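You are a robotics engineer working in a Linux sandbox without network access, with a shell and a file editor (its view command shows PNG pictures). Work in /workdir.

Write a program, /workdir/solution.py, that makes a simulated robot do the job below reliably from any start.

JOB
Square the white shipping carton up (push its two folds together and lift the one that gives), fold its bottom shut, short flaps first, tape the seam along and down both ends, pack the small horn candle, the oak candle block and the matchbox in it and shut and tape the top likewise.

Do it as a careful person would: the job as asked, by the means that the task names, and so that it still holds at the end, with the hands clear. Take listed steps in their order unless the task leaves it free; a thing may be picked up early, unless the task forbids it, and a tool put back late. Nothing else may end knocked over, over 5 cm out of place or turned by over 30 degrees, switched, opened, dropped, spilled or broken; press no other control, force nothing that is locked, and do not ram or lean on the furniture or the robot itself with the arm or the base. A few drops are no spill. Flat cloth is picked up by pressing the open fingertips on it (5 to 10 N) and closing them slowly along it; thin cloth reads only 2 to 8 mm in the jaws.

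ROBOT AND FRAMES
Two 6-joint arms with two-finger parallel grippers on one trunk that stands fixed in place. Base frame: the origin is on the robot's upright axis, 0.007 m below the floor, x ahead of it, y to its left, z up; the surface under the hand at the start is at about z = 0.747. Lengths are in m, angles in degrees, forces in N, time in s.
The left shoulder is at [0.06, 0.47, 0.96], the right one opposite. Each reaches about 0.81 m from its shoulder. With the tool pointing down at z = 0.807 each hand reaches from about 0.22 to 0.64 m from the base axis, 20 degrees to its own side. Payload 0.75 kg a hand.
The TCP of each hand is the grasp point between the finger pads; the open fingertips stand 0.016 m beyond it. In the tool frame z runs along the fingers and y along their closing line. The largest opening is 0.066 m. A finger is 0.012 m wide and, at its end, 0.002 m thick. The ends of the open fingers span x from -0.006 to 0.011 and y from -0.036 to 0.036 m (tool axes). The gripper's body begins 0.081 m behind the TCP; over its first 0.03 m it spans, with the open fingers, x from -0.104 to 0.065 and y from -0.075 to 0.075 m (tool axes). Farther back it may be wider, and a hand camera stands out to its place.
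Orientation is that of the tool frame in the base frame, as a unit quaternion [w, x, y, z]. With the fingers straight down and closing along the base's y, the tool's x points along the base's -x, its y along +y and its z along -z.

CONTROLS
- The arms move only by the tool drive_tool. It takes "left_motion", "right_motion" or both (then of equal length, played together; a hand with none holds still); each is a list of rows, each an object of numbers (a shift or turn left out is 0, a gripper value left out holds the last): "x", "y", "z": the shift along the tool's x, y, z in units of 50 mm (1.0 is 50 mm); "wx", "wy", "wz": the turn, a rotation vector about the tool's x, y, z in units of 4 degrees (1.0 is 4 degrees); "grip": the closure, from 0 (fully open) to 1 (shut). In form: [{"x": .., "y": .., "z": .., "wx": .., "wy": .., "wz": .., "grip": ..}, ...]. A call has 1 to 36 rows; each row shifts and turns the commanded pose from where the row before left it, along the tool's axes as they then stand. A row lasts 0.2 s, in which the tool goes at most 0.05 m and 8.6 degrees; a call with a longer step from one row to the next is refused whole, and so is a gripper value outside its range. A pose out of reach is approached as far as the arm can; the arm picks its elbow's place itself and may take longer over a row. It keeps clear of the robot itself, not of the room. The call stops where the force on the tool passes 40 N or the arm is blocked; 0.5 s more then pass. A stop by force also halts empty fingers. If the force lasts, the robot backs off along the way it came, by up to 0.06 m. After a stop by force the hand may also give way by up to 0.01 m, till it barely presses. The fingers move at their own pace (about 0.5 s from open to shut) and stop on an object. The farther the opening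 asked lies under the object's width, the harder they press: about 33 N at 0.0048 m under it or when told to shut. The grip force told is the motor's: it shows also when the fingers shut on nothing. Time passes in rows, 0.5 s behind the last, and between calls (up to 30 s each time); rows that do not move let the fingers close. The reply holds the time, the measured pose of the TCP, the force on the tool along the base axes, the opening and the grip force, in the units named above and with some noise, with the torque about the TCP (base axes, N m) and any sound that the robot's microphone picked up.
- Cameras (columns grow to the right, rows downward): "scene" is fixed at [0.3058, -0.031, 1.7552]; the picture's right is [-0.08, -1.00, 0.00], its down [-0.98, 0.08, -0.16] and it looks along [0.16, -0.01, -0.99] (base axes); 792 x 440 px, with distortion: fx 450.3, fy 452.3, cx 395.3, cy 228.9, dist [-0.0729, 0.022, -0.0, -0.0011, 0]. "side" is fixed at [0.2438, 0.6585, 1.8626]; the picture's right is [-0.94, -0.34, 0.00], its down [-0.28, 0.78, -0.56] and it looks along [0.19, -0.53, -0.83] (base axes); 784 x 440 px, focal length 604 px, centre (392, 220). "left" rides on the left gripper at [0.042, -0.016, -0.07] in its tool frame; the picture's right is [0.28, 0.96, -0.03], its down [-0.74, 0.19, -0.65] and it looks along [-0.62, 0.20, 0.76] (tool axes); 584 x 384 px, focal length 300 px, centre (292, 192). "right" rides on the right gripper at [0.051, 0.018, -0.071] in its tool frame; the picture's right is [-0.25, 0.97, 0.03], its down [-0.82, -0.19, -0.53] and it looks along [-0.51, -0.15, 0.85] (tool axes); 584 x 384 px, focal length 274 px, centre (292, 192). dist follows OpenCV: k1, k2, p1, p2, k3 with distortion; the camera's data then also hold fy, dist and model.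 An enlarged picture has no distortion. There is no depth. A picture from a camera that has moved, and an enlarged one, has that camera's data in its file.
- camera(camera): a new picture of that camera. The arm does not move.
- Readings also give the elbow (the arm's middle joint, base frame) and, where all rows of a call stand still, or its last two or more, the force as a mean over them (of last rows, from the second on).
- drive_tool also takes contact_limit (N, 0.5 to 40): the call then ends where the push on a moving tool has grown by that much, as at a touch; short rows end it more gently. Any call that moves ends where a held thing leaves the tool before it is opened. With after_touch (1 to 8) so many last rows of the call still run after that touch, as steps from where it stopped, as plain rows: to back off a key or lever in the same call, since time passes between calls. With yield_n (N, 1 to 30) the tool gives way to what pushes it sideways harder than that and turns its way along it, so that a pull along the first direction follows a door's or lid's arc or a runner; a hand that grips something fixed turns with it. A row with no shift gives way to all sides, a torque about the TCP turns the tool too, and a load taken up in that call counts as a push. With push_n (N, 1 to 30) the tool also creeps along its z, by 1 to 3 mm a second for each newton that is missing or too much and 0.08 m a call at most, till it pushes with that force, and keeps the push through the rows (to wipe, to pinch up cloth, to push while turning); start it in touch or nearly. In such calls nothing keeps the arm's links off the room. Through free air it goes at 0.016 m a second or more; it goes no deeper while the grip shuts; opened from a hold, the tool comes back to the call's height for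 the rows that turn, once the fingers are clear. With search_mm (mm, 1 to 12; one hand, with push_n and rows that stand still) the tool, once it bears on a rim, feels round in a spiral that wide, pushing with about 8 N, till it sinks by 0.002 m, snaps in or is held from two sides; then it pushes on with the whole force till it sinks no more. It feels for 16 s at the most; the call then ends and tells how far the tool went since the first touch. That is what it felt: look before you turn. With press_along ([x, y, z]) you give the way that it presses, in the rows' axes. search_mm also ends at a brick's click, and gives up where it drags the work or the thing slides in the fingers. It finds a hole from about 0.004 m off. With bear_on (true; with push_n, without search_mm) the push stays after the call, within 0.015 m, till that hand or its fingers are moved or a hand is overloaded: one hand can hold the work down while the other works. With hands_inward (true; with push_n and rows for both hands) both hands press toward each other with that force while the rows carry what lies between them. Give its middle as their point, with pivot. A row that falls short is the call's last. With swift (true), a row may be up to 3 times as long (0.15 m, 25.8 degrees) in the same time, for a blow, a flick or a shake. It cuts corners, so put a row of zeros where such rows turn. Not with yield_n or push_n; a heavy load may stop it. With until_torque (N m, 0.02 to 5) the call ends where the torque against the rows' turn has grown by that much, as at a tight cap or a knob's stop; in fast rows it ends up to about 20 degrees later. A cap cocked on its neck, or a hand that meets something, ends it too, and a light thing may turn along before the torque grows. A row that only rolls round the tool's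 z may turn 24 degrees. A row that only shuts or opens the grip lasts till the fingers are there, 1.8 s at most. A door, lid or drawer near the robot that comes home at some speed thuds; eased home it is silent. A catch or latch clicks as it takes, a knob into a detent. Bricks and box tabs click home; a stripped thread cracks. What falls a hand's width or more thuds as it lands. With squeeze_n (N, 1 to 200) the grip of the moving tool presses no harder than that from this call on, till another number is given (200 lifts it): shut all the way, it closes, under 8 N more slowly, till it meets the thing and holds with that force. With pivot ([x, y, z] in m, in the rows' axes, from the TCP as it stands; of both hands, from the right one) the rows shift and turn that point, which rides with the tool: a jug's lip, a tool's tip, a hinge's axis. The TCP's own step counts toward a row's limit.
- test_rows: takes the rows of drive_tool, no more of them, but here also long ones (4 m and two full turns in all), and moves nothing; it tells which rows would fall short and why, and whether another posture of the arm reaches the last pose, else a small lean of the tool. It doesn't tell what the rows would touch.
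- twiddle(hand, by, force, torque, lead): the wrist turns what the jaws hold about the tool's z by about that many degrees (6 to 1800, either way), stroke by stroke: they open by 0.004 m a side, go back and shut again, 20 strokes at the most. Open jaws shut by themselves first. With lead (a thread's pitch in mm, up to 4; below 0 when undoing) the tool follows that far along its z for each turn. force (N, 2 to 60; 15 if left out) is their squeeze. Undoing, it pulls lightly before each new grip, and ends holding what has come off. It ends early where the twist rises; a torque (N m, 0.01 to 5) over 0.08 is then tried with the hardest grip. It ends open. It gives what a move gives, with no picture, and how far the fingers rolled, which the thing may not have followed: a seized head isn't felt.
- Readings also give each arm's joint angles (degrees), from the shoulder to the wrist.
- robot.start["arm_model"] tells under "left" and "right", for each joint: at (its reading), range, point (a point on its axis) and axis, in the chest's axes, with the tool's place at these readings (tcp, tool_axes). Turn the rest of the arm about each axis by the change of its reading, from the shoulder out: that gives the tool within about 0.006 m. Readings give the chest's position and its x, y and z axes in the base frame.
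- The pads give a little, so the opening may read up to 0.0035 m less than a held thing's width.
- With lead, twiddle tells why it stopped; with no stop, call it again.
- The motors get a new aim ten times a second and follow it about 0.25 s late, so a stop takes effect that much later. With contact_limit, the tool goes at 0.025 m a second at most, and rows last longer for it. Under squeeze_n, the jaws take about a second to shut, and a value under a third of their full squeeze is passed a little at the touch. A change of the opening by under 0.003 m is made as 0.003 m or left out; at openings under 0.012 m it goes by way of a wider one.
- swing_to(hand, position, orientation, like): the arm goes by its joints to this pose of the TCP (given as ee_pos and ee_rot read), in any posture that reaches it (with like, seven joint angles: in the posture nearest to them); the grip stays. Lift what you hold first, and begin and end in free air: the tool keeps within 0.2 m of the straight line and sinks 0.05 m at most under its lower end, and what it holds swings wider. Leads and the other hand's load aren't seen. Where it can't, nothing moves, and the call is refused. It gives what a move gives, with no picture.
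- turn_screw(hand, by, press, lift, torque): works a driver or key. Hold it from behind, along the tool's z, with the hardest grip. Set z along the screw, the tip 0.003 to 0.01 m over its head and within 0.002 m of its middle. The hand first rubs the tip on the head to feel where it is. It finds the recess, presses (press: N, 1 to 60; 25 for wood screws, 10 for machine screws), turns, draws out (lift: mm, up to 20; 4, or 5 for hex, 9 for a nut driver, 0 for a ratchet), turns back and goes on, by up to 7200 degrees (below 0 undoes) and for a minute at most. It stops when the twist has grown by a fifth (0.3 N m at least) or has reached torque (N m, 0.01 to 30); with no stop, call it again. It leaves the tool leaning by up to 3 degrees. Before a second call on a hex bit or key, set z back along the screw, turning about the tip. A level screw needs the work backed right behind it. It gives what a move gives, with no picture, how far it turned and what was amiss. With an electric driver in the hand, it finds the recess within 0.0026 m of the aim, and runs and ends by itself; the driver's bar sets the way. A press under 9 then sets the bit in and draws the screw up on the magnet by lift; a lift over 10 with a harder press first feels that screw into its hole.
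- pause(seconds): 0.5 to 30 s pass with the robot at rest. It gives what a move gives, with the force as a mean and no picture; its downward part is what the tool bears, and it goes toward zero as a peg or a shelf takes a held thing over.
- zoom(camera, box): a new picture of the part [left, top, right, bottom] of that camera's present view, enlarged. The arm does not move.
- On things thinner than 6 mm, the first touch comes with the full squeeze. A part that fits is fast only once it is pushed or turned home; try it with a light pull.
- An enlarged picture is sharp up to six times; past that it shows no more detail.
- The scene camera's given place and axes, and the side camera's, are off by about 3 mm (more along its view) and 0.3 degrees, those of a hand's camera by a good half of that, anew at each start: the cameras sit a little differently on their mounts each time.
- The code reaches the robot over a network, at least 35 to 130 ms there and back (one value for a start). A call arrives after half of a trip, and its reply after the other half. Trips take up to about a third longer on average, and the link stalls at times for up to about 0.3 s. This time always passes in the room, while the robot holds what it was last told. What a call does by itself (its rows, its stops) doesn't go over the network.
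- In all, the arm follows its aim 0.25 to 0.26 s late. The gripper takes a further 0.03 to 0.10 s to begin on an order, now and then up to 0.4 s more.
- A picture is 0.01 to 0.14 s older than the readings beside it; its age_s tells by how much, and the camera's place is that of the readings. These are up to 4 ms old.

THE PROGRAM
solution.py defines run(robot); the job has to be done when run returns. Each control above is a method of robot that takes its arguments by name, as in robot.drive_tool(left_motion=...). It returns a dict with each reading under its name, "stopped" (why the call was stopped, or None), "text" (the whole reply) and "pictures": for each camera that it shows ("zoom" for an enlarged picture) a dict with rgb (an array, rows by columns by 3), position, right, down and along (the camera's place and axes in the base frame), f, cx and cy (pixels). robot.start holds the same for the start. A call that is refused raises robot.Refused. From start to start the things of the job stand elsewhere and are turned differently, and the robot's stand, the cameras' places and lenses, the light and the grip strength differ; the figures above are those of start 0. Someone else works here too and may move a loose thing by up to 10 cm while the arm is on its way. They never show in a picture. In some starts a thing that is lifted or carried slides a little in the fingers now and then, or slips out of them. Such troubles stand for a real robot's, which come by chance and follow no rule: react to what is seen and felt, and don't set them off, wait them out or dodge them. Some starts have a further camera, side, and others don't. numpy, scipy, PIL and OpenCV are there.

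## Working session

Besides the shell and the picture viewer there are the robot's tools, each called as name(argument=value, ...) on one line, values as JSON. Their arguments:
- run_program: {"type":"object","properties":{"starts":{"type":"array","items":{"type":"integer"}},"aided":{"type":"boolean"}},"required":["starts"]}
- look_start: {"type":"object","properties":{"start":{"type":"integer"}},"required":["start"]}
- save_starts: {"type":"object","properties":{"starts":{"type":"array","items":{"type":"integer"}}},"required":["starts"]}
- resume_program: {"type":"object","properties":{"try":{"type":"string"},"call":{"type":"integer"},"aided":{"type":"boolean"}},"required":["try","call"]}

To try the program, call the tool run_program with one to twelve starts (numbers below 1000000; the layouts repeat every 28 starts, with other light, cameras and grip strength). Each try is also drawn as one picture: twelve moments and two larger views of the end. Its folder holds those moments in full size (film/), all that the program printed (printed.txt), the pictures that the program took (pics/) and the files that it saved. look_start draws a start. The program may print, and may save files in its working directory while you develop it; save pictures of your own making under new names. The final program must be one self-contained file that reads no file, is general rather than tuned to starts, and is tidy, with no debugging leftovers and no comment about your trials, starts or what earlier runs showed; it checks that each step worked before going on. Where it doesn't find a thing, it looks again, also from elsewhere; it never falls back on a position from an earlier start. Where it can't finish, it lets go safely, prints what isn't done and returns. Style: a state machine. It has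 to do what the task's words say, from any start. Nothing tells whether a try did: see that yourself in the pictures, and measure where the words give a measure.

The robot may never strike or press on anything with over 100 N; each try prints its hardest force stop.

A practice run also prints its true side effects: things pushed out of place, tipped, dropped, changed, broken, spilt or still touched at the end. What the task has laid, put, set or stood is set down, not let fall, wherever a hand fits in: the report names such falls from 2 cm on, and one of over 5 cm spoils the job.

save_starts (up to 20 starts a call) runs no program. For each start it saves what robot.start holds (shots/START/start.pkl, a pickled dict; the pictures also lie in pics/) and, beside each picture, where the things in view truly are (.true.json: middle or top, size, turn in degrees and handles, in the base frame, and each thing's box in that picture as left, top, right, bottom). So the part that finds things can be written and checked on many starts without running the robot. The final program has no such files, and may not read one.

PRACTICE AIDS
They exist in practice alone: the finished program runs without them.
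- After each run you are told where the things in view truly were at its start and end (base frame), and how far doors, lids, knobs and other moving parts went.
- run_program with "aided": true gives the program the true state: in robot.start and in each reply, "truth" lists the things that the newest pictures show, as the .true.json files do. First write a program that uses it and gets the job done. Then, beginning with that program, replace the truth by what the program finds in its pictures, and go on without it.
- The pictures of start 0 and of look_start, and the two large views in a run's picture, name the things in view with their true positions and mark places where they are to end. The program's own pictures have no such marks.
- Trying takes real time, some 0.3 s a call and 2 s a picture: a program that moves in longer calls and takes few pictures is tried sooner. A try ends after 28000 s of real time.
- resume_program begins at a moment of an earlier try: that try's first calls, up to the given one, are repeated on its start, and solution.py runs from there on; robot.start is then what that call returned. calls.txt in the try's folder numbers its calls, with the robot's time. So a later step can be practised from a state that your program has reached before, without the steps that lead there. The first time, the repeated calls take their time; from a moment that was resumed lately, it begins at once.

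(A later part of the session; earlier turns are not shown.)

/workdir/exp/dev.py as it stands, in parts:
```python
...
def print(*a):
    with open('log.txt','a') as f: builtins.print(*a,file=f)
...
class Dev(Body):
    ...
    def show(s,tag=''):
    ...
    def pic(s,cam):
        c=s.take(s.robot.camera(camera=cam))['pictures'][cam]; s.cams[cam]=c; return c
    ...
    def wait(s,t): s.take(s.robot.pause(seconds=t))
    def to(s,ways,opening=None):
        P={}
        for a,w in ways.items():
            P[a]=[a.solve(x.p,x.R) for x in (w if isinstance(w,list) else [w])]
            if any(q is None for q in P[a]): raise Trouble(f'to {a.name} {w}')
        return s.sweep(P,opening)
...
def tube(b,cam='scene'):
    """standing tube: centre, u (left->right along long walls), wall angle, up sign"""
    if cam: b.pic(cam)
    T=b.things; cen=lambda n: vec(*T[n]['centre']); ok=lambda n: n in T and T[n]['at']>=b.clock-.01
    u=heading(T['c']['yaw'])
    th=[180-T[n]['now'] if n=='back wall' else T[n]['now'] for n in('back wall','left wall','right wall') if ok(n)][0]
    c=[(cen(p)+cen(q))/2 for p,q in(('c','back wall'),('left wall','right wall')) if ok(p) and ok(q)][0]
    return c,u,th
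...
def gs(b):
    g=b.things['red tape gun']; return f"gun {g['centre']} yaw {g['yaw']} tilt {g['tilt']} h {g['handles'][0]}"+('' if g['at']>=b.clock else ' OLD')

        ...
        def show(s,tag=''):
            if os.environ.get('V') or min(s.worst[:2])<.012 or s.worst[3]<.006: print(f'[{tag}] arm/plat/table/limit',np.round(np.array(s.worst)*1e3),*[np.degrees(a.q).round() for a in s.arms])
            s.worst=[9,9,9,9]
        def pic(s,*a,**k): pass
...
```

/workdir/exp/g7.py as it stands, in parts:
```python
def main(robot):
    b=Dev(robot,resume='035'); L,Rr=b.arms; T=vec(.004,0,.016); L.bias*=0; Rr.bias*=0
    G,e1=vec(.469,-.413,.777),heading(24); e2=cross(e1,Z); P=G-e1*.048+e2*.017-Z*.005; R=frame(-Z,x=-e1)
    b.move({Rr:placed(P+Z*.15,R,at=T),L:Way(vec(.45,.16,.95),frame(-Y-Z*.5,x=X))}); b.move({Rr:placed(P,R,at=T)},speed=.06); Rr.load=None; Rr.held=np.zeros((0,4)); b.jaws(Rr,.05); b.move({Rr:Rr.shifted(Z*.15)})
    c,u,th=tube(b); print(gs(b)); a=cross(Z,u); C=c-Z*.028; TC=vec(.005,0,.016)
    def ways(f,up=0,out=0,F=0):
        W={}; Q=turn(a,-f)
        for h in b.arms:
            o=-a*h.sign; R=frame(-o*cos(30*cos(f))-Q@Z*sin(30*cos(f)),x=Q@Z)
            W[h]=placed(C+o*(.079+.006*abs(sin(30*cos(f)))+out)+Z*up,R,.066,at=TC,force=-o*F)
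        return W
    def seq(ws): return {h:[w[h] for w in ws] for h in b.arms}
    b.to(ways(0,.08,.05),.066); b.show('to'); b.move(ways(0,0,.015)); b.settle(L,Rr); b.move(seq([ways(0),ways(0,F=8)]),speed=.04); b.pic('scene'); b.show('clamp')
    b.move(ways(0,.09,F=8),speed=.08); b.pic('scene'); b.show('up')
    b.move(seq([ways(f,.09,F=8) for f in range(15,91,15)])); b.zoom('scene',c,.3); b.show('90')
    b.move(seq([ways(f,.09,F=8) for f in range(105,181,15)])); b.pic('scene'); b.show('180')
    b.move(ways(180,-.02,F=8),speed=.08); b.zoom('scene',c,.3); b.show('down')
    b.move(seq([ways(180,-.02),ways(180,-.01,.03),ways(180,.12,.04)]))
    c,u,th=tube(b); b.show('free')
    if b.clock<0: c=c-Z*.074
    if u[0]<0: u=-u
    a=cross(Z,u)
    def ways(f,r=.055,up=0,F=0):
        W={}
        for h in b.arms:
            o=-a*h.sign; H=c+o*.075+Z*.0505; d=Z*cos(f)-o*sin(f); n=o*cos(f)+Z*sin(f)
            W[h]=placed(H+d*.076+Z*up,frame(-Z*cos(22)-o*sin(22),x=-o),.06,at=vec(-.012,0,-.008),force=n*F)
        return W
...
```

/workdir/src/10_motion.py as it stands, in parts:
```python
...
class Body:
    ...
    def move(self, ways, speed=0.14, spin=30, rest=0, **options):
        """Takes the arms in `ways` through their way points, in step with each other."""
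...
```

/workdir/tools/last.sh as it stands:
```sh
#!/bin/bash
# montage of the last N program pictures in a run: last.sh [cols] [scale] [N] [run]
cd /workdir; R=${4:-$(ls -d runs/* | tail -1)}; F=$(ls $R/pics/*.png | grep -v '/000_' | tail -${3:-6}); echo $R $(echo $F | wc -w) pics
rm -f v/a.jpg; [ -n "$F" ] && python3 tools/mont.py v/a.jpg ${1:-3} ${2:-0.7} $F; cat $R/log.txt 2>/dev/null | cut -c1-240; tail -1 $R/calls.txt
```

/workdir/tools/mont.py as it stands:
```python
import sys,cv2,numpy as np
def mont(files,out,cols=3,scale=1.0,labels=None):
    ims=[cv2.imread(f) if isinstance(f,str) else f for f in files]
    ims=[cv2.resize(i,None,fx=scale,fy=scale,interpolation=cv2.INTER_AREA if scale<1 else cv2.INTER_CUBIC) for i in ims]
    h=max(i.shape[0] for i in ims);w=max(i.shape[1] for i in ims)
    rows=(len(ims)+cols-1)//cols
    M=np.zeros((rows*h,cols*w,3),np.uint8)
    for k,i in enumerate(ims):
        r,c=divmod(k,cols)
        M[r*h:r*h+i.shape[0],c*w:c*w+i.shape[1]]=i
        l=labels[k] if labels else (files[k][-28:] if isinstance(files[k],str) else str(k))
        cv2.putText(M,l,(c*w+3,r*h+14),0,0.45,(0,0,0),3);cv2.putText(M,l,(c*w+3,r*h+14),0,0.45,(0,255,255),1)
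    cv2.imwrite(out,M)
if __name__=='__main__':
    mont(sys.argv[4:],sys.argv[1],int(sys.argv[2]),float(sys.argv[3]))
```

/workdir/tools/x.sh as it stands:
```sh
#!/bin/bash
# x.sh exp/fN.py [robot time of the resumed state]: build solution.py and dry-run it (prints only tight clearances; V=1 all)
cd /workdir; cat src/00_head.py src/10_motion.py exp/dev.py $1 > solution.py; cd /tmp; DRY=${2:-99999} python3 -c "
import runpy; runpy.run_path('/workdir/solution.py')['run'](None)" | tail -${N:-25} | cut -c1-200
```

```bash
cd /workdir && tools/last.sh 3 0.6 3
```

```text
runs/036_start72 3 pics
gun [0.472, -0.414, 0.777] yaw 24.0 tilt 0 h [0.393, -0.468, 0.777]
[to] t=534.7 L e=[2 0 1] r=0.4 F=[ 7 -4 -2] w=66 R e=[-1 -1  0] r=0.2 F=[ 2 -1  3] w=66 | c=[0.41, -0.129, 0.874] 1 90 bbf=88 fbf=88 ftf=2? lbf=90 ltf=-1 lw=87 rbf=90 
[clamp] t=539.1 L e=[ 1 -1  0] r=0.2 F=[-7 13  4] w=66 R e=[-1  1  2] r=0.2 F=[ -6 -10   2] w=66 | c=[0.409, -0.129, 0.874] 1 90 bbf=88 fbf=88 ftf=2? lbf=90 ltf=-1 lw=87 rbf=90 
[up] t=541.0 L e=[-13 -13   5] r=1.8 F=[-1  0 -6] w=66 R e=[-12  15   4] r=2.1 F=[ 0  1 -6] w=66 | c=[0.41, -0.128, 0.874] 1 90 bbf=88 fbf=88 ftf=2? lbf=90 ltf=-1 lw=87 rbf=90 
[90] t=545.4 L e=[ -8 -10  27] r=4.0 F=[-12  14  17] w=63 R e=[-2  5 24] r=3.2 F=[ -9 -11  21] w=63 | c=[0.458, -0.127, 0.874] 2 90 bbf=88 fbf=88 ftf=2? lbf=90 ltf=-1 lw=87 rbf=90 
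[180] t=549.7 L e=[-13 -13   5] r=1.8 F=[ 9 -8 -3] w=66 R e=[-13  14   5] r=2.1 F=[ 9  4 -3] w=66 | c=[0.483, -0.125, 0.874] 1 90 bbf=88 fbf=88 ftf=2? lbf=90 ltf=-1 lw=87 rbf=90 
STOPPED 551.5 stopped in row 6 (right hand): the force on the tool passed its limit at 42 N (the readings are from after the stop); the commanded pose is now the measured one
[down] t=553.0 L e=[0 0 0] r=0.1 F=[-4  4  1] w=66 R e=[0 0 0] r=0.1 F=[-2 -2  1] w=66 | c=[0.483, -0.124, 0.874] 1 90 bbf=88 btf=2 fbf=88 ftf=2? lbf=90 ltf=-1 lw=87 rbf=90 
STOPPED 554.4 stopped in row 4 (right hand): the force on the tool passed its limit at 48 N (the readings are from after the stop); the commanded pose is now the measured one
[free] t=556.0 L e=[ 0 -1  2] r=0.4 F=[-2 -1 -5] w=66 R e=[0 0 1] r=0.5 F=[-1  0 -6] w=66 | c=[0.484, -0.123, 0.874] 0 90 bbf=88 btf=2 fbf=88 ftf=2? lbf=90 ltf=-1 lw=87 rbf=90 
Traceback (most recent call last):
  File "solution.py", line 428, in run
    try: main(robot)
         ~~~~^^^^^^^
  File "solution.py", line 510, in main
    b.to(ways(0,up=.07),.06); b.move(seq([ways(10,up=.04),ways(10)])); b.pic('scene'); b.show('in')
    ~~~~^^^^^^^^^^^^^^^^^^^^
  File "solution.py", line 421, in to
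    if any(q is None for q in P[a]): raise Trouble(f'to {a.name} {w}')
                                     ^^^^^^^^^^^^^^^^^^^^^^^^^^^^^^^^^
<run_path>.Trouble: to left Way(p=array([0.487 , 0.0149, 1.0676]), R=array([[ 0.    , -1.    , -0.    ],
       [-0.9272,  0.    , -0.3746],
       [ 0.3746,  0.    , -0.9272]]), opening=0.06, force=array([0., 0., 0.]), at=array([-0.012,  0.   , -0.008]))

298 556.0 s camera
```

View /workdir/v/a.jpg

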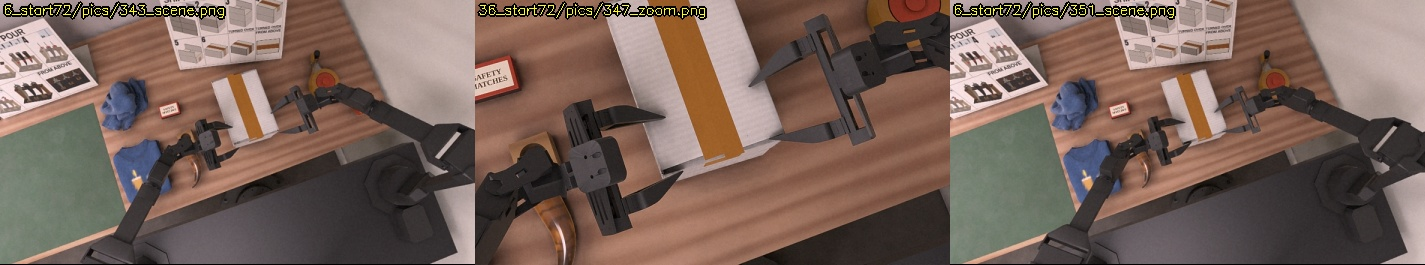

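```bash
cd /workdir && grep -n " 53[6-9]\.\| 54[01]\." runs/036*/calls.txt | tr '\n' ';'; python3 - <<'E'
s=open('exp/g7.py').read()
i=s.index("    G,e1=vec"); j=s.index("    c,u,th=tube(b); print(gs(b))")
s=s[:i]+s[j:]
s=s.replace("resume='035'","resume='036'").replace("; L.bias*=0; Rr.bias*=0","").replace("print(gs(b)); ","")
i=s.index("    b.to(ways(0,.08,.05)"); j=s.index("    b.move(ways(0,.09,F=8)")
s=s[:i]+"""    F=8; z0=c[2]; up=0
    while F<22:
        for k in range(2):
            up+=.006; b.move(ways(0,up,F=F),speed=.02); b.pic('scene'); b.show(f'F{F} up{up:.3f}'); print('   T',L.torque,Rr.torque)
        b.wait(2); b.pic('scene'); b.show('wait')
        if b.things['c']['centre'][2]>z0+.006 or b.clock<0: break
        up=0; b.move(ways(0,up,F=F),speed=.02); b.show('down'); print('   T',L.torque,Rr.torque); F+=4; b.move(ways(0,up,F=F))
    else: return
    F+=3; b.move(ways(0,up,F=F))
"""+s[j:].replace("F=8","F=F").replace("b.show('up')","b.show('up')\n    if b.clock>0 and b.things['c']['centre'][2]<z0+.07: return").replace("b.show('180')","b.show('180')\n    if b.clock>0 and b.things['c']['centre'][2]<z0+.01: return")
open('exp/g8.py','w').write(s)
E
tools/x.sh exp/g8.py 539.2 | grep -v '  T'
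```

```text
280:280 536.2 s drive_tool;281:281 537.0 s drive_tool;282:282 537.7 s drive_tool;283:283 539.1 s drive_tool;284:284 539.2 s camera;285:285 541.0 s drive_tool;286:286 541.0 s camera;
```

resume_program(try="036_start72", call=284, aided=true)

```text
start 72: the program ran to its end; ended at 566 s after 34 calls; force stops 0; side effects: order box is still touched; order box back is still touched; picture: runs/037_start72/film.png
truly, at the start (base frame, m): white shipping carton middle [0.413, -0.042, 0.749], turned -86.0 degrees; small horn candle middle [0.347, 0.204, 0.761], turned 101.0 degrees; white shipping carton inside top [0.369, -0.044, 0.826], turned -86.0 degrees; oak candle block middle [0.468, 0.191, 0.767], turned 91.0 degrees; matchbox middle [0.601, 0.223, 0.758], turned -92.0 degrees; white shipping carton left bottom flap middle [0.326, -0.012, 0.756], turned to 0.0 degrees (shut 90.0, open 0.0); white shipping carton front bottom flap middle [0.325, -0.047, 0.749], turned to 0.0 degrees (shut 90.0, open 0.0); folded blue t-shirt middle [0.407, 0.388, 0.779], turned -87.0 degrees; white shipping carton back bottom flap middle [0.334, -0.197, 0.759], turned to 0.0 degrees (shut 90.0, open 0.0); white shipping carton left wall middle [0.411, -0.007, 0.756], turned to 2.0 degrees (shut 90.0, open 0.0); folded blue t-shirt middle [0.417, 0.392, 0.758], turned -90.0 degrees; white shipping carton back wall middle [0.423, -0.191, 0.759], turned to 178.0 degrees (shut 90.0, open 0.0); white shipping carton left top flap middle [0.496, -0.001, 0.756], turned to 0.0 degrees (shut 90.0, open 0.0); white shipping carton front top flap middle [0.502, -0.036, 0.749], turned to 0.0 degrees (shut 90.0, open 0.0); white shipping carton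 back top flap middle [0.512, -0.185, 0.759], turned to 0.0 degrees (shut 90.0, open 0.0)
truly, at the end (base frame, m): white shipping carton middle [0.409, -0.129, 0.874], turned 1.0 degrees; small horn candle middle [0.347, 0.204, 0.761], turned 101.0 degrees; white shipping carton inside top [0.408, -0.053, 0.919], turned 1.0 degrees; oak candle block middle [0.468, 0.191, 0.767], turned 91.0 degrees; matchbox middle [0.601, 0.223, 0.758], turned -92.0 degrees; white shipping carton back wall middle [0.413, 0.024, 0.874], turned to 92.6 degrees (shut 90.0, open 0.0); white shipping carton back top flap middle [0.413, 0.024, 0.785], turned to 0.7 degrees (shut 90.0, open 0.0); white shipping carton front top flap middle [0.409, -0.129, 0.785], turned to 1.2 degrees (shut 90.0, open 0.0); white shipping carton front bottom flap middle [0.408, -0.091, 0.926], turned to 88.0 degrees (shut 90.0, open 0.0); white shipping carton back bottom flap middle [0.414, -0.014, 0.926], turned to 87.7 degrees (shut 90.0, open 0.0); white shipping carton right bottom flap middle [0.485, -0.05, 0.921], turned to 90.0 degrees (shut 90.0, open 0.0); white shipping carton left bottom flap middle [0.337, -0.055, 0.921], turned to 89.9 degrees (shut 90.0, open 0.0); white shipping carton right wall middle [0.523, -0.051, 0.874], turned to 87.4 degrees (shut 90.0, open 0.0); white shipping carton left wall middle [0.299, -0.054, 0.874], turned to 87.4 degrees (shut 90.0, open 0.0); white shipping carton right top flap middle [0.522, -0.051, 0.789], turned to 0.9 degrees (shut 90.0, open 0.0); white shipping carton left top flap middle [0.298, -0.054, 0.789], turned to -1.1 degrees (shut 90.0, open 0.0)
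truly, parts that move: white shipping carton left bottom flap turns from 90 (shut) to 0 (open) degrees: 0 at the start, 0 to 89.9 on the way, 89.9 at the end; white shipping carton front bottom flap turns from 90 (shut) to 0 (open) degrees: 0 at the start, 0 to 88 on the way, 88 at the end; white shipping carton back bottom flap turns from 90 (shut) to 0 (open) degrees: 0 at the start, 0 to 87.7 on the way, 87.7 at the end; white shipping carton left wall turns from 90 (shut) to 0 (open) degrees: 2 at the start, 2 to 87.4 on the way, 87.4 at the end; white shipping carton back wall turns from 90 (shut) to 0 (open) degrees: 178 at the start, 92.6 to 178 on the way, 92.6 at the end; white shipping carton left top flap turns from 90 (shut) to 0 (open) degrees: 0 at the start, -1.1 to 0 on the way, -1.1 at the end; white shipping carton front top flap turns from 90 (shut) to 0 (open) degrees: 0 at the start, 0 to 1.2 on the way, 1.2 at the end; white shipping carton back top flap turns from 90 (shut) to 0 (open) degrees: 0 at the start, 0 to 0.7 on the way, 0.7 at the end
```

```bash
cd /workdir && tools/last.sh 3 0.6 3 | sed 's/bbf=88//;s/fbf=88//;s/[lr]bf=90//g;s/lw=87//;s/ltf=-1//' | tr -s ' '; R=$(ls -d runs/*|tail -1); python3 tools/mont.py v/a.jpg 3 0.6 $(ls $R/pics/*zoom.png | tail -3)
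```

```text
runs/037_start72 3 pics
[F8 up0.006] t=540.3 L e=[ 0 -1 -1] r=0.3 F=[ 1 8 -6] w=66 R e=[0 2 1] r=0.3 F=[ 3 -6 -6] w=66 | c=[0.409, -0.129, 0.874] 1 90 ftf=2? 
 T [-0.15 0. 0.15] [-0.04 -0.06 -0.22]
[F8 up0.012] t=541.4 L e=[ 0 -1 -1] r=0.3 F=[-1 8 -6] w=66 R e=[1 2 1] r=0.1 F=[ 5 -6 -7] w=66 | c=[0.409, -0.129, 0.874] 1 90 ftf=2? 
 T [-0.17 0.02 0.08] [ 0.04 -0.11 -0.24]
[wait] t=544.0 L e=[ 0 -1 -1] r=0.3 F=[ 0 8 -6] w=66 R e=[1 2 2] r=0.2 F=[ 7 -5 -7] w=66 | c=[0.409, -0.129, 0.874] 1 90 ftf=2? 
[down] t=545.2 L e=[1 0 1] r=0.3 F=[-8 13 5] w=66 R e=[1 2 4] r=0.2 F=[ -1 -10 4] w=66 | c=[0.409, -0.129, 0.874] 1 90 ftf=2? 
 T [ 0.15 -0.03 0.27] [0.09 0.12 0.07]
[F12 up0.006] t=547.0 L e=[ 0 -1 1] r=0.2 F=[-2 13 -7] w=66 R e=[2 2 4] r=0.3 F=[ 6 -10 -6] w=66 | c=[0.409, -0.129, 0.874] 1 90 ftf=2? 
 T [-0.16 0.03 -0.02] [-0.05 -0.15 -0.13]
[F12 up0.012] t=548.0 L e=[ 1 -1 2] r=0.4 F=[ 2 10 -8] w=66 R e=[2 2 3] r=0.4 F=[ 6 -8 -6] w=66 | c=[0.409, -0.129, 0.874] 1 90 ftf=2? 
 T [-0.18 0.07 -0.04] [-0.08 -0.18 -0.16]
[wait] t=550.7 L e=[ 1 -1 2] r=0.3 F=[ 2 10 -7] w=66 R e=[2 2 3] r=0.3 F=[ 5 -9 -7] w=66 | c=[0.409, -0.129, 0.874] 1 90 ftf=2? 
[down] t=551.9 L e=[1 0 1] r=0.2 F=[-8 17 5] w=66 R e=[1 2 4] r=0.2 F=[ -1 -12 5] w=66 | c=[0.409, -0.129, 0.874] 1 90 ftf=2? 
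 T [-0.01 0.06 -0.16] [-0.24 0. 0.02]
[F16 up0.006] t=553.7 L e=[ 2 -1 3] r=0.5 F=[ 5 12 -8] w=66 R e=[0 2 1] r=0.3 F=[ 3 -15 -7] w=66 | c=[0.409, -0.129, 0.874] 1 90 ftf=2? 
 T [-0.16 0.05 0.07] [ 0.1 -0.05 -0.14]
[F16 up0.012] t=554.7 L e=[ 2 -1 1] r=0.4 F=[ 2 13 -6] w=66 R e=[2 2 3] r=0.6 F=[ 8 -13 -7] w=66 | c=[0.409, -0.129, 0.874] 1 90 ftf=2? 
 T [-0.1 -0.03 0.16] [ 0.01 -0.08 -0.19]
[wait] t=557.4 L e=[ 2 -1 2] r=0.5 F=[ 3 13 -8] w=66 R e=[2 2 3] r=0.6 F=[ 7 -12 -7] w=66 | c=[0.409, -0.129, 0.874] 1 90 ftf=2? 
[down] t=558.6 L e=[ 3 -1 3] r=0.4 F=[-5 19 5] w=66 R e=[1 2 4] r=0.3 F=[ 0 -16 4] w=66 | c=[0.409, -0.129, 0.874] 1 90 ftf=2? 
 T [ 0.16 -0.07 -0.07] [-0.23 -0.02 0.11]
[F20 up0.006] t=560.5 L e=[ 2 -1 1] r=0.2 F=[ 2 17 -6] w=66 R e=[-1 2 0] r=0.5 F=[ 2 -18 -6] w=66 | c=[0.409, -0.13, 0.874] 1 90 ftf=2? 
 T [-0.22 0.11 0.13] [ 0.01 -0.11 -0.27]
[F20 up0.012] t=561.6 L e=[ 2 -1 0] r=0.2 F=[ 1 17 -8] w=66 R e=[0 1 0] r=0.4 F=[ 3 -17 -7] w=66 | c=[0.409, -0.13, 0.874] 1 90 ftf=2? 
 T [-0.12 0.01 0.23] [-0.02 -0.16 -0.28]
[wait] t=564.2 L e=[ 2 -1 0] r=0.2 F=[ 2 17 -7] w=66 R e=[0 1 0] r=0.4 F=[ 4 -18 -6] w=66 | c=[0.409, -0.13, 0.874] 1 90 ftf=2? 
[down] t=565.5 L e=[ 3 -1 2] r=0.5 F=[-4 22 4] w=66 R e=[0 2 4] r=0.0 F=[ 0 -20 4] w=66 | c=[0.409, -0.129, 0.874] 1 90 ftf=2? 
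 T [ 0.22 -0.08 0.24] [0.03 0.11 0.02]
318 566.3 s drive_toolls: cannot access 'runs/037_start72/pics/*zoom.png': No such file or directory
Traceback (most recent call last):
  File "/workdir/tools/mont.py", line 15, in <module>
    mont(sys.argv[4:],sys.argv[1],int(sys.argv[2]),float(sys.argv[3]))
    ~~~~^^^^^^^^^^^^^^^^^^^^^^^^^^^^^^^^^^^^^^^^^^^^^^^^^^^^^^^^^^^^^^
  File "/workdir/tools/mont.py", line 5, in mont
    h=max(i.shape[0] for i in ims);w=max(i.shape[1] for i in ims)
ValueError: max() iterable argument is empty
```

```bash
cd /workdir && ls . src exp tools runs | head -150
```

```text
.:
__pycache__
exp
pics
runs
shots
solution.py
src
start0
tools
v

exp:
dev.py
e1.py
e2.py
e3.py
e4.py
e5.py
e6.py
e7.py
f1.py
f10.py
f11.py
f12.py
f2.py
f3.py
f4.py
f5.py
f6.py
f7.py
f8.py
f9.py
g1.py
g2.py
g3.py
g4.py
g5.py
g6.py
g7.py
g8.py
lib.py

runs:
003_start2
004_start2
005_start2
006_start18
007_start24
008_start24
009_start24
010_start39
010_start44
010_start72
011_start72
012_start72
013_start72
014_start72
015_start72
016_start72
017_start72
018_start72
019_start72
020_start72
021_start72
022_start72
023_start72
024_start72
025_start72
026_start72
027_start72
028_start72
029_start72
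030_start72
031_start72
032_start72
033_start72
034_start72
035_start72
036_start72
037_start72

src:
00_head.py
10_motion.py

tools:
calfit.py
calmodel.py
env.py
fric.py
fric2.py
jerr.py
last.sh
mk.sh
mont.py
plot.py
rect.py
scan1.py
x.sh
```

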